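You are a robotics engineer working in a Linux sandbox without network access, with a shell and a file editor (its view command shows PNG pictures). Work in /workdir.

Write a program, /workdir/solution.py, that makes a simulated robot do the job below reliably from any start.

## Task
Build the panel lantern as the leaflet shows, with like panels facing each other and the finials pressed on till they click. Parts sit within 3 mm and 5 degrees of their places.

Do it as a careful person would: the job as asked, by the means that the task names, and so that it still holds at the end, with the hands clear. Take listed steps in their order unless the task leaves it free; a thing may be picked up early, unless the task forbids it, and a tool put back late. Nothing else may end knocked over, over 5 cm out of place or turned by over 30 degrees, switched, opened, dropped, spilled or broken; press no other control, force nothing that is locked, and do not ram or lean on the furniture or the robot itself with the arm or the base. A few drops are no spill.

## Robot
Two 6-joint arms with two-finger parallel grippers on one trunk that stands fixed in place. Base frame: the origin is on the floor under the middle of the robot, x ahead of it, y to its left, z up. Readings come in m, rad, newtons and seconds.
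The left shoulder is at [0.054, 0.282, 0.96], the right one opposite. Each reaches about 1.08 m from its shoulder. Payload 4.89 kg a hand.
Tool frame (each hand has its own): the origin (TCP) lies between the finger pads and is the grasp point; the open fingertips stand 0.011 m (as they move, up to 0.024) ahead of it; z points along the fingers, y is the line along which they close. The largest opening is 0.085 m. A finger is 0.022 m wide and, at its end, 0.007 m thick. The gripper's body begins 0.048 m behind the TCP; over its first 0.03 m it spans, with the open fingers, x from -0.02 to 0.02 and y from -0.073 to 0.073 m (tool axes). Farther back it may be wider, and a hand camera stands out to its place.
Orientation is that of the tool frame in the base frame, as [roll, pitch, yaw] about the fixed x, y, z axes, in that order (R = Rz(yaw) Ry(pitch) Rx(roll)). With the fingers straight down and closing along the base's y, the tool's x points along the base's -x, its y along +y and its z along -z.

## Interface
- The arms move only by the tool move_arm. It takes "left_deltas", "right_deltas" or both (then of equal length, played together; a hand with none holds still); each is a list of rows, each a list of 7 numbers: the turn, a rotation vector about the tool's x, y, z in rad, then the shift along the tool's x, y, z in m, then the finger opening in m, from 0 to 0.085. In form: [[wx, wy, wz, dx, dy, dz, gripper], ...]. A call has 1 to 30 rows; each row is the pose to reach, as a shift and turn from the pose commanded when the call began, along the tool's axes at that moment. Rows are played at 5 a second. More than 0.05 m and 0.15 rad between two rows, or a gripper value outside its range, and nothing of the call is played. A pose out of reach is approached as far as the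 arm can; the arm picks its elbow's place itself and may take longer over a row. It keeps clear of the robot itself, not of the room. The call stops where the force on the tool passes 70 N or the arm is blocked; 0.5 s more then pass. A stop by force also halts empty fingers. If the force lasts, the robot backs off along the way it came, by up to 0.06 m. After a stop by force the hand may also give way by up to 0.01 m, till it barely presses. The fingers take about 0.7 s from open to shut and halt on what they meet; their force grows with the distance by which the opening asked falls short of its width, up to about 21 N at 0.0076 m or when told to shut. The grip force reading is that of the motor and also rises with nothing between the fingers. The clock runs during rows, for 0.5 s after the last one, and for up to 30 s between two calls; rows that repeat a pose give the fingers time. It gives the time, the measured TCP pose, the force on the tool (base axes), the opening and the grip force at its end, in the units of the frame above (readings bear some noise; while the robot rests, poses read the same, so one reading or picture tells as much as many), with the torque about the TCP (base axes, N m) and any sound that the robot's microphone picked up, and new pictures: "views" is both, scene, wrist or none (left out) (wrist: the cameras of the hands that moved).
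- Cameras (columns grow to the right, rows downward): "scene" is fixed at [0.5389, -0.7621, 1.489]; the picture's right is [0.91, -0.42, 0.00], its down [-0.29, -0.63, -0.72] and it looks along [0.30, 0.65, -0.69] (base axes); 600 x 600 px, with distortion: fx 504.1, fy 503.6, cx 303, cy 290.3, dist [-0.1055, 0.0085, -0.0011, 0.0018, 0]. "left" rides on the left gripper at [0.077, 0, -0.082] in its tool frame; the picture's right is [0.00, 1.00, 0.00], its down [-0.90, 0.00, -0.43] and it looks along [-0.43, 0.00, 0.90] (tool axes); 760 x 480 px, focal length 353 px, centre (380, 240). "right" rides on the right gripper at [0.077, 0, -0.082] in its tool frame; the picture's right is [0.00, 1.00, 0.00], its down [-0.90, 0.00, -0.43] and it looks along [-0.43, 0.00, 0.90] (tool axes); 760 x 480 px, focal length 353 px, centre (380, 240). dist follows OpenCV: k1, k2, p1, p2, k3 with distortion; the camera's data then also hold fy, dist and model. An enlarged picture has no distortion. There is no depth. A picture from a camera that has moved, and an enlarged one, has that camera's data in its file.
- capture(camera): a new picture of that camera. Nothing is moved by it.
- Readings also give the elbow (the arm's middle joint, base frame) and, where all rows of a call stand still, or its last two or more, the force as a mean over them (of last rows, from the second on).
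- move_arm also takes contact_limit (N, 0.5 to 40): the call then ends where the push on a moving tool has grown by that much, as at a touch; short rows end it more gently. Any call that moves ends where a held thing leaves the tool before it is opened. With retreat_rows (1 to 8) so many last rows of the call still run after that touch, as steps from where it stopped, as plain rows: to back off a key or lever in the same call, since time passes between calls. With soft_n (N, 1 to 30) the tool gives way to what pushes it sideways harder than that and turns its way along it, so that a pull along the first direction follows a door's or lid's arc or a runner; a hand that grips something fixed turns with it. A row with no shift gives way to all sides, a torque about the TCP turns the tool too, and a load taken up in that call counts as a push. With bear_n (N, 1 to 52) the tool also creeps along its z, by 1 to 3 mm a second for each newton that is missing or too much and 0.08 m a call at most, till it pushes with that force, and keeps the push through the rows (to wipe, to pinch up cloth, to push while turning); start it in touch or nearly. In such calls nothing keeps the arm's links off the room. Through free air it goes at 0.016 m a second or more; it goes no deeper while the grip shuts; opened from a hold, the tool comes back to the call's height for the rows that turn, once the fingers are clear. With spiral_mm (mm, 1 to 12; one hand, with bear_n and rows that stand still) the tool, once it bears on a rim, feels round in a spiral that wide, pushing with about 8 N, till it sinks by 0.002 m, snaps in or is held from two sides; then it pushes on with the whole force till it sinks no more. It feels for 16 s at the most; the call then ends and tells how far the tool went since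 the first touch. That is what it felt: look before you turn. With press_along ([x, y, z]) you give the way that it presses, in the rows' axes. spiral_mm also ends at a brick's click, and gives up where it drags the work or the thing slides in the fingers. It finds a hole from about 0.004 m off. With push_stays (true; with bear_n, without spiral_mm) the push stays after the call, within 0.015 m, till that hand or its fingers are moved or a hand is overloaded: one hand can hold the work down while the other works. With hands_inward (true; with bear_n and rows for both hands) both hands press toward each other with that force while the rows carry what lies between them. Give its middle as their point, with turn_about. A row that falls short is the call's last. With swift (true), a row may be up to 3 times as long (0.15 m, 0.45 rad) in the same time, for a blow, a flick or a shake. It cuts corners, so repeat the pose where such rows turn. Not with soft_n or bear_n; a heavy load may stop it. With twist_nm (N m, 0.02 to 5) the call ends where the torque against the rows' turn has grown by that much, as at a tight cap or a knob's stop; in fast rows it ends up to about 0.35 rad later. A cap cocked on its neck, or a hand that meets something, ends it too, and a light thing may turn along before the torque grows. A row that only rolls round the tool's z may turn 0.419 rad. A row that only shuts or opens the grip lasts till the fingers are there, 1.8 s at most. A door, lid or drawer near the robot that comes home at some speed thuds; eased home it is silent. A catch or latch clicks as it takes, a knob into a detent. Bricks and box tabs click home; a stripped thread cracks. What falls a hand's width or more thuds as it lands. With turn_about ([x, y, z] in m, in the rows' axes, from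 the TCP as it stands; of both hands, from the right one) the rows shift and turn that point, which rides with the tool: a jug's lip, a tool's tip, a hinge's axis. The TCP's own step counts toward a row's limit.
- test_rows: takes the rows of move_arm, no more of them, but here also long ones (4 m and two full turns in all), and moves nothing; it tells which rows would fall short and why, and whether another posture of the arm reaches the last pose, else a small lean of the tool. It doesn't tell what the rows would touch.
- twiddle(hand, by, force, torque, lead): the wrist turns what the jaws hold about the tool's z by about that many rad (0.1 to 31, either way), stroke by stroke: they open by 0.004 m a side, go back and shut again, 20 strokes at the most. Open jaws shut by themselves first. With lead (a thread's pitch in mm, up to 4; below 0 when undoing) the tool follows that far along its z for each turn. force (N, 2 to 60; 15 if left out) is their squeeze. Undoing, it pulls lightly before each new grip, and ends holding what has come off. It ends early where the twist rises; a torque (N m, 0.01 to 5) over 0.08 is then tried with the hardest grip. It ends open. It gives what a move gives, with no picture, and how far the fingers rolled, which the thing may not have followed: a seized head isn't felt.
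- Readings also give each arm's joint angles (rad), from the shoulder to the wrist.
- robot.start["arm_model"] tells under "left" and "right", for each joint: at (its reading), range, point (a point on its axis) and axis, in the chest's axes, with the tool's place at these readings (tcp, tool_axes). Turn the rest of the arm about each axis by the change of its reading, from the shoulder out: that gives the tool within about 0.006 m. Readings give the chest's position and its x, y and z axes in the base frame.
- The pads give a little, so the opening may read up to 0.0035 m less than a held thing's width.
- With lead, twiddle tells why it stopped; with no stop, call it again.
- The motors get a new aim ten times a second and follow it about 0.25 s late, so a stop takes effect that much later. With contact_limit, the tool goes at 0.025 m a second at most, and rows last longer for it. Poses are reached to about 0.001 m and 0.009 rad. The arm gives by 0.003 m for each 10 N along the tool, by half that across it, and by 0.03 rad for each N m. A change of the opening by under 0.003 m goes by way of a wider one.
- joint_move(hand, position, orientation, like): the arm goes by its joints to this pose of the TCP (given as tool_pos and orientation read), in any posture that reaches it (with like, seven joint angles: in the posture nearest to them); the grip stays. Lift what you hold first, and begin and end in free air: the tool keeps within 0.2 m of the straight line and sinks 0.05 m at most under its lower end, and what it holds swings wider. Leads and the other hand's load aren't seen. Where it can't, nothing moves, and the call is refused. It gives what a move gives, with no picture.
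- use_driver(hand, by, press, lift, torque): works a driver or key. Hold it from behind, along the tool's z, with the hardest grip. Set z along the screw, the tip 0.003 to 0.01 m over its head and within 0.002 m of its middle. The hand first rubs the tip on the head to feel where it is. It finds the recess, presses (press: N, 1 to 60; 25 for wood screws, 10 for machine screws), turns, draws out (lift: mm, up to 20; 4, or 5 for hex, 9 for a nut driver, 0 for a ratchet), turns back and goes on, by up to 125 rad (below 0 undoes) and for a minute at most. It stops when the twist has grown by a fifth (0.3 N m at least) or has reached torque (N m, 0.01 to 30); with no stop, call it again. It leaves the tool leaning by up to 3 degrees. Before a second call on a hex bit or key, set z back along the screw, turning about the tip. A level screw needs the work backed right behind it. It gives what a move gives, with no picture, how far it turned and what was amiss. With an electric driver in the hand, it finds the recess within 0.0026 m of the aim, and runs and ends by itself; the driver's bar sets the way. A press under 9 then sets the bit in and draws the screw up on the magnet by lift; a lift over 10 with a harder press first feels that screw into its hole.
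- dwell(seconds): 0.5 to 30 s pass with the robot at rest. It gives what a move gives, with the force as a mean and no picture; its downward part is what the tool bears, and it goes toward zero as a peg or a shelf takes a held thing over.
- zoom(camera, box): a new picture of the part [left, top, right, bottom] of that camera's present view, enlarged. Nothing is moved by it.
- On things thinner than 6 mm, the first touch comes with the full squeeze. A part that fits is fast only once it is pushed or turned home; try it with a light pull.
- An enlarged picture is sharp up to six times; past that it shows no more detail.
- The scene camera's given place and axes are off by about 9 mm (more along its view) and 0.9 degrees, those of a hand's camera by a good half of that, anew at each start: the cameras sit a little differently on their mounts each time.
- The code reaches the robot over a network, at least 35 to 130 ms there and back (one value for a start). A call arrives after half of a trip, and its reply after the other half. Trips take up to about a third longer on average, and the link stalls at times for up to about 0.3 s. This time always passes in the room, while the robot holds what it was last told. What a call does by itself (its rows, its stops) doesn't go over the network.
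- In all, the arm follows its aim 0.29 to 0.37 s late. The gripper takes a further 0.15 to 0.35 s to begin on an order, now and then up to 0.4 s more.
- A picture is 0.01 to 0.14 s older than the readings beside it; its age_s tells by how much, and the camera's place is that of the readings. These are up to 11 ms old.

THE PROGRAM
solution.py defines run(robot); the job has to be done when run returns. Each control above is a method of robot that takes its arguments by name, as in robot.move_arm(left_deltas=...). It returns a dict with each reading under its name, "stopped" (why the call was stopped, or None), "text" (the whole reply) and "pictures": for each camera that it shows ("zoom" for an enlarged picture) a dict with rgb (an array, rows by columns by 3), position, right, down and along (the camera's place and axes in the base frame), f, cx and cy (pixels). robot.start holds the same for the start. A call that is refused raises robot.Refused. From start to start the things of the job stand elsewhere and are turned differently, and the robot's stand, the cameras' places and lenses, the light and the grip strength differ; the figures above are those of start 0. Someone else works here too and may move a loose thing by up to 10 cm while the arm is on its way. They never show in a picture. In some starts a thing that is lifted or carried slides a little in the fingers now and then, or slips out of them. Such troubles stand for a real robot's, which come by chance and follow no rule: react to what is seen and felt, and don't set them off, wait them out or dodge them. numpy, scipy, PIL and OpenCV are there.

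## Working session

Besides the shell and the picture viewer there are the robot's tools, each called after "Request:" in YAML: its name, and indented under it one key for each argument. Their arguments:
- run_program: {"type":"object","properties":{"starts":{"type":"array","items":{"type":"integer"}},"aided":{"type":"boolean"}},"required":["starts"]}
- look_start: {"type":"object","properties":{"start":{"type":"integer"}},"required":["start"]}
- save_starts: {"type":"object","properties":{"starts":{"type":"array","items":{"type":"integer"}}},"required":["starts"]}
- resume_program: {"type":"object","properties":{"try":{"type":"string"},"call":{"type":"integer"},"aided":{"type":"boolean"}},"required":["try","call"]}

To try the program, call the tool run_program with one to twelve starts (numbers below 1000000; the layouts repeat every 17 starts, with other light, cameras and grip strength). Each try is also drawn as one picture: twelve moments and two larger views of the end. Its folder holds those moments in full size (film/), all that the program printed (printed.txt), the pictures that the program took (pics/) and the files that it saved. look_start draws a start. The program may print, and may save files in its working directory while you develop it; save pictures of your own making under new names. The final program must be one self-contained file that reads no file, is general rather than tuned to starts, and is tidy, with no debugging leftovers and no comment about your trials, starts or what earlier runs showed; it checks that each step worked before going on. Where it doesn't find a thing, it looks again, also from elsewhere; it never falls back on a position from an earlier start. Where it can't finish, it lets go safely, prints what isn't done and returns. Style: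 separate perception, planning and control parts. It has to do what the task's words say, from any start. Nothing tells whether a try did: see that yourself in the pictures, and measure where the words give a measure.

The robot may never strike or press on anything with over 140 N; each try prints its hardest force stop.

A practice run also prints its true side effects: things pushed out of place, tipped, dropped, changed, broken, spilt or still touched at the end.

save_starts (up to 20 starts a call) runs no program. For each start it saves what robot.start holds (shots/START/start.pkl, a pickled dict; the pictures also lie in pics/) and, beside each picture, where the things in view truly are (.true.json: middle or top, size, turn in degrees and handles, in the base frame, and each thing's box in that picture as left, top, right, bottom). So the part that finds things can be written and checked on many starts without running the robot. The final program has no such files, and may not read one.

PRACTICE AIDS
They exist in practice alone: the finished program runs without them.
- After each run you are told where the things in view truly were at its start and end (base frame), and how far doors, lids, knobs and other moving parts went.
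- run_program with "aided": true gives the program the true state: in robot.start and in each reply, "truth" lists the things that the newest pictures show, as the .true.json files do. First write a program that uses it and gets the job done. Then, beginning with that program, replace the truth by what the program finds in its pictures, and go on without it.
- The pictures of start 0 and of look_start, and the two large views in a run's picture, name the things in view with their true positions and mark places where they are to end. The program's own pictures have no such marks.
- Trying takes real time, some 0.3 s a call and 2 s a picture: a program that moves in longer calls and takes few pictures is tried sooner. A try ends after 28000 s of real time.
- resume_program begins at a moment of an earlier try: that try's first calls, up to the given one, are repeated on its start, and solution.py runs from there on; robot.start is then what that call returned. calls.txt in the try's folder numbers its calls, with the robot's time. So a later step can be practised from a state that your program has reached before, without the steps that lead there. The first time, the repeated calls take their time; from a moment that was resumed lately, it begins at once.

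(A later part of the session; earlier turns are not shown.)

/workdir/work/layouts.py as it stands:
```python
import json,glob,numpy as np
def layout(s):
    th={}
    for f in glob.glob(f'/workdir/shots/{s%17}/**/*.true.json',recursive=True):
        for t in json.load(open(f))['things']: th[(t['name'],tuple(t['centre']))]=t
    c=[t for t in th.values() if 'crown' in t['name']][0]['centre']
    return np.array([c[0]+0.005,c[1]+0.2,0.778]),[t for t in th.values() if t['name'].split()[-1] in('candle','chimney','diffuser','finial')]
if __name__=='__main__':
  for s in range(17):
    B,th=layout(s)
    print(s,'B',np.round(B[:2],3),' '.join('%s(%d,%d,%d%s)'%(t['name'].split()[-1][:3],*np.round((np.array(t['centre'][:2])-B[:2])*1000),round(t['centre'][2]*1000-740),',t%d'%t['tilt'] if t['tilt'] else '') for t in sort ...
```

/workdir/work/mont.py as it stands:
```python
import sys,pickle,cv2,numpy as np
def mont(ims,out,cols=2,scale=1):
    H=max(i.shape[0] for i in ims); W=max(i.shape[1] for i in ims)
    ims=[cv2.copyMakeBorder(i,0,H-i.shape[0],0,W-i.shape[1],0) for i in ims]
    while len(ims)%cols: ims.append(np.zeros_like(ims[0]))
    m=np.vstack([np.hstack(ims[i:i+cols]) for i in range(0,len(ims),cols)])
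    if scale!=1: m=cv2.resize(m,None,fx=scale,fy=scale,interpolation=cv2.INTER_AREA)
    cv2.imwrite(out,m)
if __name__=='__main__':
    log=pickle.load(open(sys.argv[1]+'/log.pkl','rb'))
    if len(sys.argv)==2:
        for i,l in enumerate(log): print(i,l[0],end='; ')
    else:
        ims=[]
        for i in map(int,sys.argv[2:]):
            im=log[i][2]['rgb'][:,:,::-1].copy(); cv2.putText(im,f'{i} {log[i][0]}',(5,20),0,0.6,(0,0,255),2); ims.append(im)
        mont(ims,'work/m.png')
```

Request:
run_program:
  starts: [102,103,104,106,108,109,110,111,112,114,117,118]
  aided: true

```text
start 102: the program ran to its end; ended at 66 s after 44 calls; force stops 0; side effects: none; picture: runs/013_start102/film.png
truly, at the start (base frame, m): battery candle middle [0.705, 0.177, 0.767], turned 114.0 degrees; opal chimney middle [0.707, -0.474, 0.765], turned 162.0 degrees; grooved post middle [0.769, 0.3, 0.835], turned -90.0 degrees; grooved post middle [0.834, 0.3, 0.835], turned -90.0 degrees; grooved post middle [0.899, 0.3, 0.835], turned -90.0 degrees; grooved post middle [0.964, 0.3, 0.835], turned -90.0 degrees; fabric panel middle [0.9, 0.19, 0.811], turned -90.0 degrees; fabric panel middle [0.768, 0.19, 0.812], turned -90.0 degrees; fabric panel middle [0.965, 0.19, 0.811], turned -90.0 degrees; fabric panel middle [0.835, 0.19, 0.811], turned -90.0 degrees; crown frame middle [0.914, -0.2, 0.769], turned -90.0 degrees; opal diffuser middle [0.895, -0.451, 0.76], turned 117.0 degrees; finial middle [0.728, -0.346, 0.764], turned -95.0 degrees; finial middle [0.766, -0.036, 0.764], turned 123.0 degrees; finial middle [0.841, -0.338, 0.764], turned 104.0 degrees; finial middle [0.91, -0.319, 0.764], turned -122.0 degrees
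truly, at the end (base frame, m): battery candle middle [0.705, 0.177, 0.767], turned 114.0 degrees; opal chimney middle [0.707, -0.474, 0.765], turned 162.0 degrees; grooved post middle [0.769, 0.3, 0.835], turned -90.0 degrees; grooved post middle [0.834, 0.3, 0.835], turned -90.0 degrees; grooved post middle [0.899, 0.3, 0.835], turned -90.0 degrees; grooved post middle [0.964, 0.3, 0.835], turned -90.0 degrees; fabric panel middle [0.9, 0.19, 0.811], turned -90.0 degrees; fabric panel middle [0.768, 0.19, 0.812], turned -90.0 degrees; fabric panel middle [0.965, 0.19, 0.811], turned -90.0 degrees; fabric panel middle [0.835, 0.19, 0.811], turned -90.0 degrees; crown frame middle [0.914, -0.2, 0.769], turned -90.0 degrees; opal diffuser middle [0.895, -0.451, 0.76], turned 117.0 degrees; finial middle [0.728, -0.346, 0.764], turned -95.0 degrees; finial middle [0.766, -0.036, 0.764], turned 123.0 degrees; finial middle [0.841, -0.338, 0.764], turned 104.0 degrees; finial middle [0.91, -0.319, 0.764], turned -122.0 degrees

start 103: the program ran to its end; ended at 71 s after 50 calls; force stops 0; side effects: none; picture: runs/013_start103/film.png
truly, at the start (base frame, m): battery candle middle [0.655, -0.078, 0.767], turned -30.0 degrees; opal chimney middle [0.682, -0.307, 0.789], turned 22.0 degrees; grooved post middle [0.719, 0.3, 0.835], turned -90.0 degrees; grooved post middle [0.784, 0.3, 0.835], turned -90.0 degrees; grooved post middle [0.849, 0.3, 0.835], turned -90.0 degrees; grooved post middle [0.914, 0.3, 0.835], turned -90.0 degrees; fabric panel middle [0.85, 0.19, 0.811], turned -90.0 degrees; fabric panel middle [0.718, 0.19, 0.811], turned -90.0 degrees; fabric panel middle [0.915, 0.19, 0.811], turned -90.0 degrees; fabric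 panel middle [0.785, 0.19, 0.811], turned -90.0 degrees; crown frame middle [0.864, -0.2, 0.769], turned -90.0 degrees; opal diffuser middle [0.745, -0.403, 0.765], turned 4.0 degrees; finial middle [0.761, 0.05, 0.764], turned -164.0 degrees; finial middle [0.738, -0.255, 0.764], turned 95.0 degrees; finial middle [0.726, 0.067, 0.764], turned -92.0 degrees; finial middle [1.019, -0.271, 0.75], turned -17.0 degrees
truly, at the end (base frame, m): battery candle middle [0.655, -0.078, 0.767], turned -30.0 degrees; opal chimney middle [0.682, -0.307, 0.789], turned 22.0 degrees; grooved post middle [0.719, 0.3, 0.835], turned -90.0 degrees; grooved post middle [0.784, 0.3, 0.835], turned -90.0 degrees; grooved post middle [0.849, 0.3, 0.835], turned -90.0 degrees; grooved post middle [0.914, 0.3, 0.835], turned -90.0 degrees; fabric panel middle [0.85, 0.19, 0.811], turned -90.0 degrees; fabric panel middle [0.718, 0.19, 0.811], turned -90.0 degrees; fabric panel middle [0.915, 0.19, 0.811], turned -90.0 degrees; fabric panel middle [0.785, 0.19, 0.811], turned -90.0 degrees; crown frame middle [0.864, -0.2, 0.769], turned -90.0 degrees; opal diffuser middle [0.745, -0.403, 0.765], turned 4.0 degrees; finial middle [0.761, 0.05, 0.764], turned -164.0 degrees; finial middle [0.738, -0.255, 0.764], turned 95.0 degrees; finial middle [0.726, 0.067, 0.764], turned -92.0 degrees; finial middle [1.019, -0.271, 0.75], turned -17.0 degrees

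start 104: the program ran to its end; ended at 73 s after 50 calls; force stops 0; side effects: none; picture: runs/013_start104/film.png
truly, at the start (base frame, m): battery candle middle [0.733, 0.083, 0.773], turned -112.0 degrees; opal chimney middle [0.637, -0.428, 0.765], turned 134.0 degrees; grooved post middle [0.719, 0.3, 0.835], turned -90.0 degrees; grooved post middle [0.784, 0.3, 0.835], turned -90.0 degrees; grooved post middle [0.849, 0.3, 0.835], turned -90.0 degrees; grooved post middle [0.914, 0.3, 0.835], turned -90.0 degrees; fabric panel middle [0.85, 0.19, 0.811], turned -90.0 degrees; fabric panel middle [0.718, 0.19, 0.812], turned -90.0 degrees; fabric panel middle [0.915, 0.19, 0.811], turned -90.0 degrees; fabric panel middle [0.785, 0.19, 0.811], turned -90.0 degrees; crown frame middle [0.864, -0.2, 0.769], turned -90.0 degrees; opal diffuser middle [0.922, -0.368, 0.765], turned 150.0 degrees; finial middle [0.646, 0.233, 0.752], turned 104.0 degrees; finial middle [0.641, 0.01, 0.752], turned 45.0 degrees; finial middle [0.628, -0.377, 0.752], turned -39.0 degrees; finial middle [0.77, -0.362, 0.764], turned -45.0 degrees
truly, at the end (base frame, m): battery candle middle [0.733, 0.083, 0.773], turned -112.0 degrees; opal chimney middle [0.637, -0.428, 0.765], turned 134.0 degrees; grooved post middle [0.719, 0.3, 0.835], turned -90.0 degrees; grooved post middle [0.784, 0.3, 0.835], turned -90.0 degrees; grooved post middle [0.849, 0.3, 0.835], turned -90.0 degrees; grooved post middle [0.914, 0.3, 0.835], turned -90.0 degrees; fabric panel middle [0.85, 0.19, 0.811], turned -90.0 degrees; fabric panel middle [0.718, 0.19, 0.812], turned -90.0 degrees; fabric panel middle [0.915, 0.19, 0.811], turned -90.0 degrees; fabric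 panel middle [0.785, 0.19, 0.811], turned -90.0 degrees; crown frame middle [0.864, -0.2, 0.769], turned -90.0 degrees; opal diffuser middle [0.922, -0.368, 0.765], turned 150.0 degrees; finial middle [0.646, 0.233, 0.752], turned 104.0 degrees; finial middle [0.641, 0.01, 0.752], turned 45.0 degrees; finial middle [0.628, -0.377, 0.752], turned -39.0 degrees; finial middle [0.77, -0.362, 0.764], turned -45.0 degrees

start 106: the program ran to its end; ended at 63 s after 44 calls; force stops 0; side effects: none; picture: runs/013_start106/film.png
truly, at the start (base frame, m): battery candle middle [0.637, -0.429, 0.761], turned 65.0 degrees; opal chimney middle [0.749, -0.536, 0.777], turned 26.0 degrees; grooved post middle [0.719, 0.2, 0.835], turned -90.0 degrees; grooved post middle [0.784, 0.2, 0.835], turned -90.0 degrees; grooved post middle [0.849, 0.2, 0.835], turned -90.0 degrees; grooved post middle [0.914, 0.2, 0.835], turned -90.0 degrees; fabric panel middle [0.85, 0.09, 0.811], turned -90.0 degrees; fabric panel middle [0.718, 0.09, 0.812], turned -90.0 degrees; fabric panel middle [0.915, 0.09, 0.811], turned -90.0 degrees; fabric panel middle [0.785, 0.09, 0.811], turned -90.0 degrees; crown frame middle [0.864, -0.3, 0.769], turned -90.0 degrees; opal diffuser middle [0.896, -0.452, 0.765], turned 91.0 degrees; finial middle [0.709, -0.148, 0.764], turned 1.0 degrees; finial middle [0.732, -0.417, 0.764], turned -59.0 degrees; finial middle [0.718, -0.023, 0.764], turned -2.0 degrees; finial middle [0.68, -0.207, 0.764], turned 42.0 degrees
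truly, at the end (base frame, m): battery candle middle [0.637, -0.429, 0.761], turned 65.0 degrees; opal chimney middle [0.749, -0.536, 0.777], turned 26.0 degrees; grooved post middle [0.719, 0.2, 0.835], turned -90.0 degrees; grooved post middle [0.784, 0.2, 0.835], turned -90.0 degrees; grooved post middle [0.849, 0.2, 0.835], turned -90.0 degrees; grooved post middle [0.914, 0.2, 0.835], turned -90.0 degrees; fabric panel middle [0.85, 0.09, 0.811], turned -90.0 degrees; fabric panel middle [0.718, 0.09, 0.812], turned -90.0 degrees; fabric panel middle [0.915, 0.09, 0.811], turned -90.0 degrees; fabric panel middle [0.785, 0.09, 0.811], turned -90.0 degrees; crown frame middle [0.864, -0.3, 0.769], turned -90.0 degrees; opal diffuser middle [0.896, -0.452, 0.765], turned 91.0 degrees; finial middle [0.709, -0.148, 0.764], turned 1.0 degrees; finial middle [0.732, -0.417, 0.764], turned -59.0 degrees; finial middle [0.718, -0.023, 0.764], turned -2.0 degrees; finial middle [0.68, -0.207, 0.764], turned 42.0 degrees

start 108: the program ran to its end; ended at 71 s after 50 calls; force stops 0; side effects: none; picture: runs/013_start108/film.png
truly, at the start (base frame, m): battery candle middle [0.658, -0.192, 0.768], turned -166.0 degrees; opal chimney middle [0.726, -0.088, 0.789], turned 40.0 degrees; grooved post middle [0.719, 0.3, 0.835], turned -90.0 degrees; grooved post middle [0.784, 0.3, 0.835], turned -90.0 degrees; grooved post middle [0.849, 0.3, 0.835], turned -90.0 degrees; grooved post middle [0.914, 0.3, 0.835], turned -90.0 degrees; fabric panel middle [0.85, 0.19, 0.811], turned -90.0 degrees; fabric panel middle [0.718, 0.19, 0.811], turned -90.0 degrees; fabric panel middle [0.915, 0.19, 0.811], turned -90.0 degrees; fabric panel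 middle [0.785, 0.19, 0.811], turned -90.0 degrees; crown frame middle [0.864, -0.2, 0.769], turned -90.0 degrees; opal diffuser middle [0.851, -0.4, 0.765], turned -122.0 degrees; finial middle [0.656, -0.339, 0.752], turned -51.0 degrees; finial middle [0.708, 0.108, 0.764], turned -55.0 degrees; finial middle [0.73, 0.038, 0.764], turned -4.0 degrees; finial middle [0.676, -0.437, 0.752], turned -32.0 degrees
truly, at the end (base frame, m): battery candle middle [0.658, -0.192, 0.768], turned -166.0 degrees; opal chimney middle [0.726, -0.088, 0.789], turned 40.0 degrees; grooved post middle [0.719, 0.3, 0.835], turned -90.0 degrees; grooved post middle [0.784, 0.3, 0.835], turned -90.0 degrees; grooved post middle [0.849, 0.3, 0.835], turned -90.0 degrees; grooved post middle [0.914, 0.3, 0.835], turned -90.0 degrees; fabric panel middle [0.85, 0.19, 0.811], turned -90.0 degrees; fabric panel middle [0.718, 0.19, 0.811], turned -90.0 degrees; fabric panel middle [0.915, 0.19, 0.811], turned -90.0 degrees; fabric panel middle [0.785, 0.19, 0.811], turned -90.0 degrees; crown frame middle [0.864, -0.2, 0.769], turned -90.0 degrees; opal diffuser middle [0.851, -0.4, 0.765], turned -122.0 degrees; finial middle [0.656, -0.339, 0.752], turned -51.0 degrees; finial middle [0.708, 0.108, 0.764], turned -55.0 degrees; finial middle [0.73, 0.038, 0.764], turned -4.0 degrees; finial middle [0.676, -0.437, 0.752], turned -32.0 degrees

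start 109: the program ran to its end; ended at 78 s after 50 calls; force stops 0; side effects: none; picture: runs/013_start109/film.png
truly, at the start (base frame, m): battery candle middle [0.642, 0.234, 0.761], turned -120.0 degrees; opal chimney middle [0.724, -0.141, 0.789], turned 12.0 degrees; grooved post middle [0.719, 0.3, 0.835], turned -90.0 degrees; grooved post middle [0.784, 0.3, 0.835], turned -90.0 degrees; grooved post middle [0.849, 0.3, 0.835], turned -90.0 degrees; grooved post middle [0.914, 0.3, 0.835], turned -90.0 degrees; fabric panel middle [0.85, 0.19, 0.811], turned -90.0 degrees; fabric panel middle [0.718, 0.19, 0.812], turned -90.0 degrees; fabric panel middle [0.915, 0.19, 0.811], turned -90.0 degrees; fabric panel middle [0.785, 0.19, 0.811], turned -90.0 degrees; crown frame middle [0.864, -0.2, 0.769], turned -90.0 degrees; opal diffuser middle [0.894, -0.446, 0.761], turned -113.0 degrees; finial middle [1.007, -0.107, 0.752], turned 124.0 degrees; finial middle [0.638, -0.082, 0.752], turned -67.0 degrees; finial middle [0.718, 0.027, 0.764], turned 107.0 degrees; finial middle [0.646, -0.031, 0.752], turned -24.0 degrees
truly, at the end (base frame, m): battery candle middle [0.642, 0.234, 0.761], turned -120.0 degrees; opal chimney middle [0.724, -0.141, 0.789], turned 12.0 degrees; grooved post middle [0.719, 0.3, 0.835], turned -90.0 degrees; grooved post middle [0.784, 0.3, 0.835], turned -90.0 degrees; grooved post middle [0.849, 0.3, 0.835], turned -90.0 degrees; grooved post middle [0.914, 0.3, 0.835], turned -90.0 degrees; fabric panel middle [0.85, 0.19, 0.811], turned -90.0 degrees; fabric panel middle [0.718, 0.19, 0.812], turned -90.0 degrees; fabric panel middle [0.915, 0.19, 0.811], turned -90.0 degrees; fabric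 panel middle [0.785, 0.19, 0.811], turned -90.0 degrees; crown frame middle [0.864, -0.2, 0.769], turned -90.0 degrees; opal diffuser middle [0.894, -0.446, 0.761], turned -113.0 degrees; finial middle [1.007, -0.107, 0.752], turned 124.0 degrees; finial middle [0.638, -0.082, 0.752], turned -67.0 degrees; finial middle [0.718, 0.027, 0.764], turned 107.0 degrees; finial middle [0.646, -0.031, 0.752], turned -24.0 degrees

start 110: the program ran to its end; ended at 76 s after 48 calls; force stops 0; side effects: none; picture: runs/013_start110/film.png
truly, at the start (base frame, m): battery candle middle [0.701, 0.187, 0.773], turned -128.0 degrees; opal chimney middle [0.679, -0.003, 0.789], turned 25.0 degrees; grooved post middle [0.719, 0.4, 0.835], turned -90.0 degrees; grooved post middle [0.784, 0.4, 0.835], turned -90.0 degrees; grooved post middle [0.849, 0.4, 0.835], turned -90.0 degrees; grooved post middle [0.914, 0.4, 0.835], turned -90.0 degrees; fabric panel middle [0.85, 0.29, 0.811], turned -90.0 degrees; fabric panel middle [0.718, 0.29, 0.811], turned -90.0 degrees; fabric panel middle [0.915, 0.29, 0.811], turned -90.0 degrees; fabric panel middle [0.785, 0.29, 0.811], turned -90.0 degrees; crown frame middle [0.864, -0.1, 0.769], turned -90.0 degrees; opal diffuser middle [0.727, -0.282, 0.765], turned -94.0 degrees; finial middle [0.976, 0.043, 0.752], turned -51.0 degrees; finial middle [0.742, 0.015, 0.764], turned 149.0 degrees; finial middle [0.877, -0.203, 0.764], turned 123.0 degrees; finial middle [0.854, -0.306, 0.764], turned 28.0 degrees
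truly, at the end (base frame, m): battery candle middle [0.701, 0.187, 0.773], turned -128.0 degrees; opal chimney middle [0.679, -0.003, 0.789], turned 25.0 degrees; grooved post middle [0.719, 0.4, 0.835], turned -90.0 degrees; grooved post middle [0.784, 0.4, 0.835], turned -90.0 degrees; grooved post middle [0.849, 0.4, 0.835], turned -90.0 degrees; grooved post middle [0.914, 0.4, 0.835], turned -90.0 degrees; fabric panel middle [0.85, 0.29, 0.811], turned -90.0 degrees; fabric panel middle [0.718, 0.29, 0.811], turned -90.0 degrees; fabric panel middle [0.915, 0.29, 0.811], turned -90.0 degrees; fabric panel middle [0.785, 0.29, 0.811], turned -90.0 degrees; crown frame middle [0.864, -0.1, 0.769], turned -90.0 degrees; opal diffuser middle [0.727, -0.282, 0.765], turned -94.0 degrees; finial middle [0.976, 0.043, 0.752], turned -51.0 degrees; finial middle [0.742, 0.015, 0.764], turned 149.0 degrees; finial middle [0.877, -0.203, 0.764], turned 123.0 degrees; finial middle [0.854, -0.306, 0.764], turned 28.0 degrees

start 111: the program ran to its end; ended at 63 s after 44 calls; force stops 0; side effects: none; picture: runs/013_start111/film.png
truly, at the start (base frame, m): battery candle middle [0.64, 0.196, 0.761], turned -70.0 degrees; opal chimney middle [0.735, -0.205, 0.789], turned 87.0 degrees; grooved post middle [0.719, 0.2, 0.835], turned -90.0 degrees; grooved post middle [0.784, 0.2, 0.835], turned -90.0 degrees; grooved post middle [0.849, 0.2, 0.835], turned -90.0 degrees; grooved post middle [0.914, 0.2, 0.835], turned -90.0 degrees; fabric panel middle [0.85, 0.09, 0.811], turned -90.0 degrees; fabric panel middle [0.718, 0.09, 0.812], turned -90.0 degrees; fabric panel middle [0.915, 0.09, 0.811], turned -90.0 degrees; fabric panel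 middle [0.785, 0.09, 0.811], turned -90.0 degrees; crown frame middle [0.864, -0.3, 0.769], turned -90.0 degrees; opal diffuser middle [0.937, -0.514, 0.765], turned -46.0 degrees; finial middle [0.653, -0.167, 0.75], turned 93.0 degrees; finial middle [0.765, -0.542, 0.752], turned -90.0 degrees; finial middle [0.728, -0.044, 0.764], turned 47.0 degrees; finial middle [0.732, -0.122, 0.764], turned 51.0 degrees
truly, at the end (base frame, m): battery candle middle [0.64, 0.196, 0.761], turned -70.0 degrees; opal chimney middle [0.735, -0.205, 0.789], turned 87.0 degrees; grooved post middle [0.719, 0.2, 0.835], turned -90.0 degrees; grooved post middle [0.784, 0.2, 0.835], turned -90.0 degrees; grooved post middle [0.849, 0.2, 0.835], turned -90.0 degrees; grooved post middle [0.914, 0.2, 0.835], turned -90.0 degrees; fabric panel middle [0.85, 0.09, 0.811], turned -90.0 degrees; fabric panel middle [0.718, 0.09, 0.812], turned -90.0 degrees; fabric panel middle [0.915, 0.09, 0.811], turned -90.0 degrees; fabric panel middle [0.785, 0.09, 0.811], turned -90.0 degrees; crown frame middle [0.864, -0.3, 0.769], turned -90.0 degrees; opal diffuser middle [0.937, -0.514, 0.765], turned -46.0 degrees; finial middle [0.653, -0.167, 0.75], turned 93.0 degrees; finial middle [0.765, -0.542, 0.752], turned -90.0 degrees; finial middle [0.728, -0.044, 0.764], turned 47.0 degrees; finial middle [0.732, -0.122, 0.764], turned 51.0 degrees

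start 112: the program ran to its end; ended at 76 s after 50 calls; force stops 0; side effects: none; picture: runs/013_start112/film.png
truly, at the start (base frame, m): battery candle middle [0.679, -0.248, 0.773], turned -93.0 degrees; opal chimney middle [0.643, -0.184, 0.783], turned 84.0 degrees; grooved post middle [0.719, 0.3, 0.835], turned -90.0 degrees; grooved post middle [0.784, 0.3, 0.835], turned -90.0 degrees; grooved post middle [0.849, 0.3, 0.835], turned -90.0 degrees; grooved post middle [0.914, 0.3, 0.835], turned -90.0 degrees; fabric panel middle [0.85, 0.19, 0.811], turned -90.0 degrees; fabric panel middle [0.718, 0.19, 0.811], turned -90.0 degrees; fabric panel middle [0.915, 0.19, 0.811], turned -90.0 degrees; fabric panel middle [0.785, 0.19, 0.811], turned -90.0 degrees; crown frame middle [0.864, -0.2, 0.769], turned -90.0 degrees; opal diffuser middle [0.864, -0.444, 0.761], turned -124.0 degrees; finial middle [0.624, 0.039, 0.752], turned -138.0 degrees; finial middle [0.744, -0.282, 0.764], turned -43.0 degrees; finial middle [0.703, -0.107, 0.764], turned 33.0 degrees; finial middle [0.956, -0.313, 0.764], turned -151.0 degrees
truly, at the end (base frame, m): battery candle middle [0.679, -0.248, 0.773], turned -93.0 degrees; opal chimney middle [0.643, -0.184, 0.783], turned 84.0 degrees; grooved post middle [0.719, 0.3, 0.835], turned -90.0 degrees; grooved post middle [0.784, 0.3, 0.835], turned -90.0 degrees; grooved post middle [0.849, 0.3, 0.835], turned -90.0 degrees; grooved post middle [0.914, 0.3, 0.835], turned -90.0 degrees; fabric panel middle [0.85, 0.19, 0.811], turned -90.0 degrees; fabric panel middle [0.718, 0.19, 0.811], turned -90.0 degrees; fabric panel middle [0.915, 0.19, 0.811], turned -90.0 degrees; fabric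 panel middle [0.785, 0.19, 0.811], turned -90.0 degrees; crown frame middle [0.864, -0.2, 0.769], turned -90.0 degrees; opal diffuser middle [0.864, -0.444, 0.761], turned -124.0 degrees; finial middle [0.624, 0.039, 0.752], turned -138.0 degrees; finial middle [0.744, -0.282, 0.764], turned -43.0 degrees; finial middle [0.703, -0.107, 0.764], turned 33.0 degrees; finial middle [0.956, -0.313, 0.764], turned -151.0 degrees

start 114: the program ran to its end; ended at 79 s after 50 calls; force stops 0; side effects: none; picture: runs/013_start114/film.png
truly, at the start (base frame, m): battery candle middle [0.638, 0.03, 0.761], turned 67.0 degrees; opal chimney middle [0.646, -0.436, 0.766], turned -52.0 degrees; grooved post middle [0.719, 0.3, 0.835], turned -90.0 degrees; grooved post middle [0.784, 0.3, 0.835], turned -90.0 degrees; grooved post middle [0.849, 0.3, 0.835], turned -90.0 degrees; grooved post middle [0.914, 0.3, 0.835], turned -90.0 degrees; fabric panel middle [0.85, 0.19, 0.811], turned -90.0 degrees; fabric panel middle [0.718, 0.19, 0.812], turned -90.0 degrees; fabric panel middle [0.915, 0.19, 0.811], turned -90.0 degrees; fabric panel middle [0.785, 0.19, 0.811], turned -90.0 degrees; crown frame middle [0.864, -0.2, 0.769], turned -90.0 degrees; opal diffuser middle [0.878, -0.406, 0.765], turned -146.0 degrees; finial middle [0.733, -0.142, 0.764], turned 25.0 degrees; finial middle [0.813, 0.13, 0.764], turned -7.0 degrees; finial middle [0.641, -0.07, 0.752], turned 167.0 degrees; finial middle [0.655, -0.292, 0.75], turned -92.0 degrees
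truly, at the end (base frame, m): battery candle middle [0.638, 0.03, 0.761], turned 67.0 degrees; opal chimney middle [0.646, -0.436, 0.766], turned -52.0 degrees; grooved post middle [0.719, 0.3, 0.835], turned -90.0 degrees; grooved post middle [0.784, 0.3, 0.835], turned -90.0 degrees; grooved post middle [0.849, 0.3, 0.835], turned -90.0 degrees; grooved post middle [0.914, 0.3, 0.835], turned -90.0 degrees; fabric panel middle [0.85, 0.19, 0.811], turned -90.0 degrees; fabric panel middle [0.718, 0.19, 0.812], turned -90.0 degrees; fabric panel middle [0.915, 0.19, 0.811], turned -90.0 degrees; fabric panel middle [0.785, 0.19, 0.811], turned -90.0 degrees; crown frame middle [0.864, -0.2, 0.769], turned -90.0 degrees; opal diffuser middle [0.878, -0.406, 0.765], turned -146.0 degrees; finial middle [0.733, -0.142, 0.764], turned 25.0 degrees; finial middle [0.813, 0.13, 0.764], turned -7.0 degrees; finial middle [0.641, -0.07, 0.752], turned 167.0 degrees; finial middle [0.655, -0.292, 0.75], turned -92.0 degrees

start 117: the program ran to its end; ended at 74 s after 50 calls; force stops 0; side effects: none; picture: runs/013_start117/film.png
truly, at the start (base frame, m): battery candle middle [0.723, 0.143, 0.773], turned 55.0 degrees; opal chimney middle [0.71, -0.435, 0.766], turned -9.0 degrees; grooved post middle [0.719, 0.35, 0.835], turned -90.0 degrees; grooved post middle [0.784, 0.35, 0.835], turned -90.0 degrees; grooved post middle [0.849, 0.35, 0.835], turned -90.0 degrees; grooved post middle [0.914, 0.35, 0.835], turned -90.0 degrees; fabric panel middle [0.85, 0.24, 0.811], turned -90.0 degrees; fabric panel middle [0.718, 0.24, 0.811], turned -90.0 degrees; fabric panel middle [0.915, 0.24, 0.811], turned -90.0 degrees; fabric panel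 middle [0.785, 0.24, 0.811], turned -90.0 degrees; crown frame middle [0.864, -0.15, 0.769], turned -90.0 degrees; opal diffuser middle [0.832, -0.373, 0.763], turned -10.0 degrees; finial middle [0.849, 0.164, 0.764], turned -4.0 degrees; finial middle [0.922, -0.301, 0.764], turned -15.0 degrees; finial middle [0.752, -0.287, 0.764], turned 9.0 degrees; finial middle [0.693, -0.026, 0.764], turned -75.0 degrees
truly, at the end (base frame, m): battery candle middle [0.723, 0.143, 0.773], turned 55.0 degrees; opal chimney middle [0.71, -0.435, 0.766], turned -9.0 degrees; grooved post middle [0.719, 0.35, 0.835], turned -90.0 degrees; grooved post middle [0.784, 0.35, 0.835], turned -90.0 degrees; grooved post middle [0.849, 0.35, 0.835], turned -90.0 degrees; grooved post middle [0.914, 0.35, 0.835], turned -90.0 degrees; fabric panel middle [0.85, 0.24, 0.811], turned -90.0 degrees; fabric panel middle [0.718, 0.24, 0.811], turned -90.0 degrees; fabric panel middle [0.915, 0.24, 0.811], turned -90.0 degrees; fabric panel middle [0.785, 0.24, 0.811], turned -90.0 degrees; crown frame middle [0.864, -0.15, 0.769], turned -90.0 degrees; opal diffuser middle [0.832, -0.373, 0.763], turned -10.0 degrees; finial middle [0.849, 0.164, 0.764], turned -4.0 degrees; finial middle [0.922, -0.301, 0.764], turned -15.0 degrees; finial middle [0.752, -0.287, 0.764], turned 9.0 degrees; finial middle [0.693, -0.026, 0.764], turned -75.0 degrees

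start 118: the program ran to its end; ended at 69 s after 48 calls; force stops 0; side effects: none; picture: runs/013_start118/film.png
truly, at the start (base frame, m): battery candle middle [0.653, -0.121, 0.767], turned -167.0 degrees; opal chimney middle [0.819, -0.342, 0.782], turned -180.0 degrees; grooved post middle [0.719, 0.4, 0.835], turned -90.0 degrees; grooved post middle [0.784, 0.4, 0.835], turned -90.0 degrees; grooved post middle [0.849, 0.4, 0.835], turned -90.0 degrees; grooved post middle [0.914, 0.4, 0.835], turned -90.0 degrees; fabric panel middle [0.85, 0.29, 0.811], turned -90.0 degrees; fabric panel middle [0.718, 0.29, 0.811], turned -90.0 degrees; fabric panel middle [0.915, 0.29, 0.811], turned -90.0 degrees; fabric panel middle [0.785, 0.29, 0.811], turned -90.0 degrees; crown frame middle [0.864, -0.1, 0.769], turned -90.0 degrees; opal diffuser middle [0.703, -0.295, 0.765], turned -95.0 degrees; finial middle [0.641, -0.057, 0.752], turned -17.0 degrees; finial middle [0.742, 0.116, 0.764], turned -127.0 degrees; finial middle [0.68, 0.142, 0.764], turned -85.0 degrees; finial middle [0.658, -0.203, 0.752], turned 102.0 degrees
truly, at the end (base frame, m): battery candle middle [0.653, -0.121, 0.767], turned -167.0 degrees; opal chimney middle [0.819, -0.342, 0.782], turned -180.0 degrees; grooved post middle [0.719, 0.4, 0.835], turned -90.0 degrees; grooved post middle [0.784, 0.4, 0.835], turned -90.0 degrees; grooved post middle [0.849, 0.4, 0.835], turned -90.0 degrees; grooved post middle [0.914, 0.4, 0.835], turned -90.0 degrees; fabric panel middle [0.85, 0.29, 0.811], turned -90.0 degrees; fabric panel middle [0.718, 0.29, 0.811], turned -90.0 degrees; fabric panel middle [0.915, 0.29, 0.811], turned -90.0 degrees;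 fabric panel middle [0.785, 0.29, 0.811], turned -90.0 degrees; crown frame middle [0.864, -0.1, 0.769], turned -90.0 degrees; opal diffuser middle [0.703, -0.295, 0.765], turned -95.0 degrees; finial middle [0.641, -0.057, 0.752], turned -17.0 degrees; finial middle [0.742, 0.116, 0.764], turned -127.0 degrees; finial middle [0.68, 0.142, 0.764], turned -85.0 degrees; finial middle [0.658, -0.203, 0.752], turned 102.0 degrees
```

```bash
cd /workdir; ls runs | tail -12 | tr '\n' ' '; du -sh runs; df -h /workdir | tail -1; free -g | head -2
```

```text
013_start102 013_start103 013_start104 013_start106 013_start108 013_start109 013_start110 013_start111 013_start112 013_start114 013_start117 013_start118 708M	runs
/dev/vda        252G  2.2G   79G   3% /
               total        used        free      shared  buff/cache   available
Mem:               3           0           3           0           0           3
```

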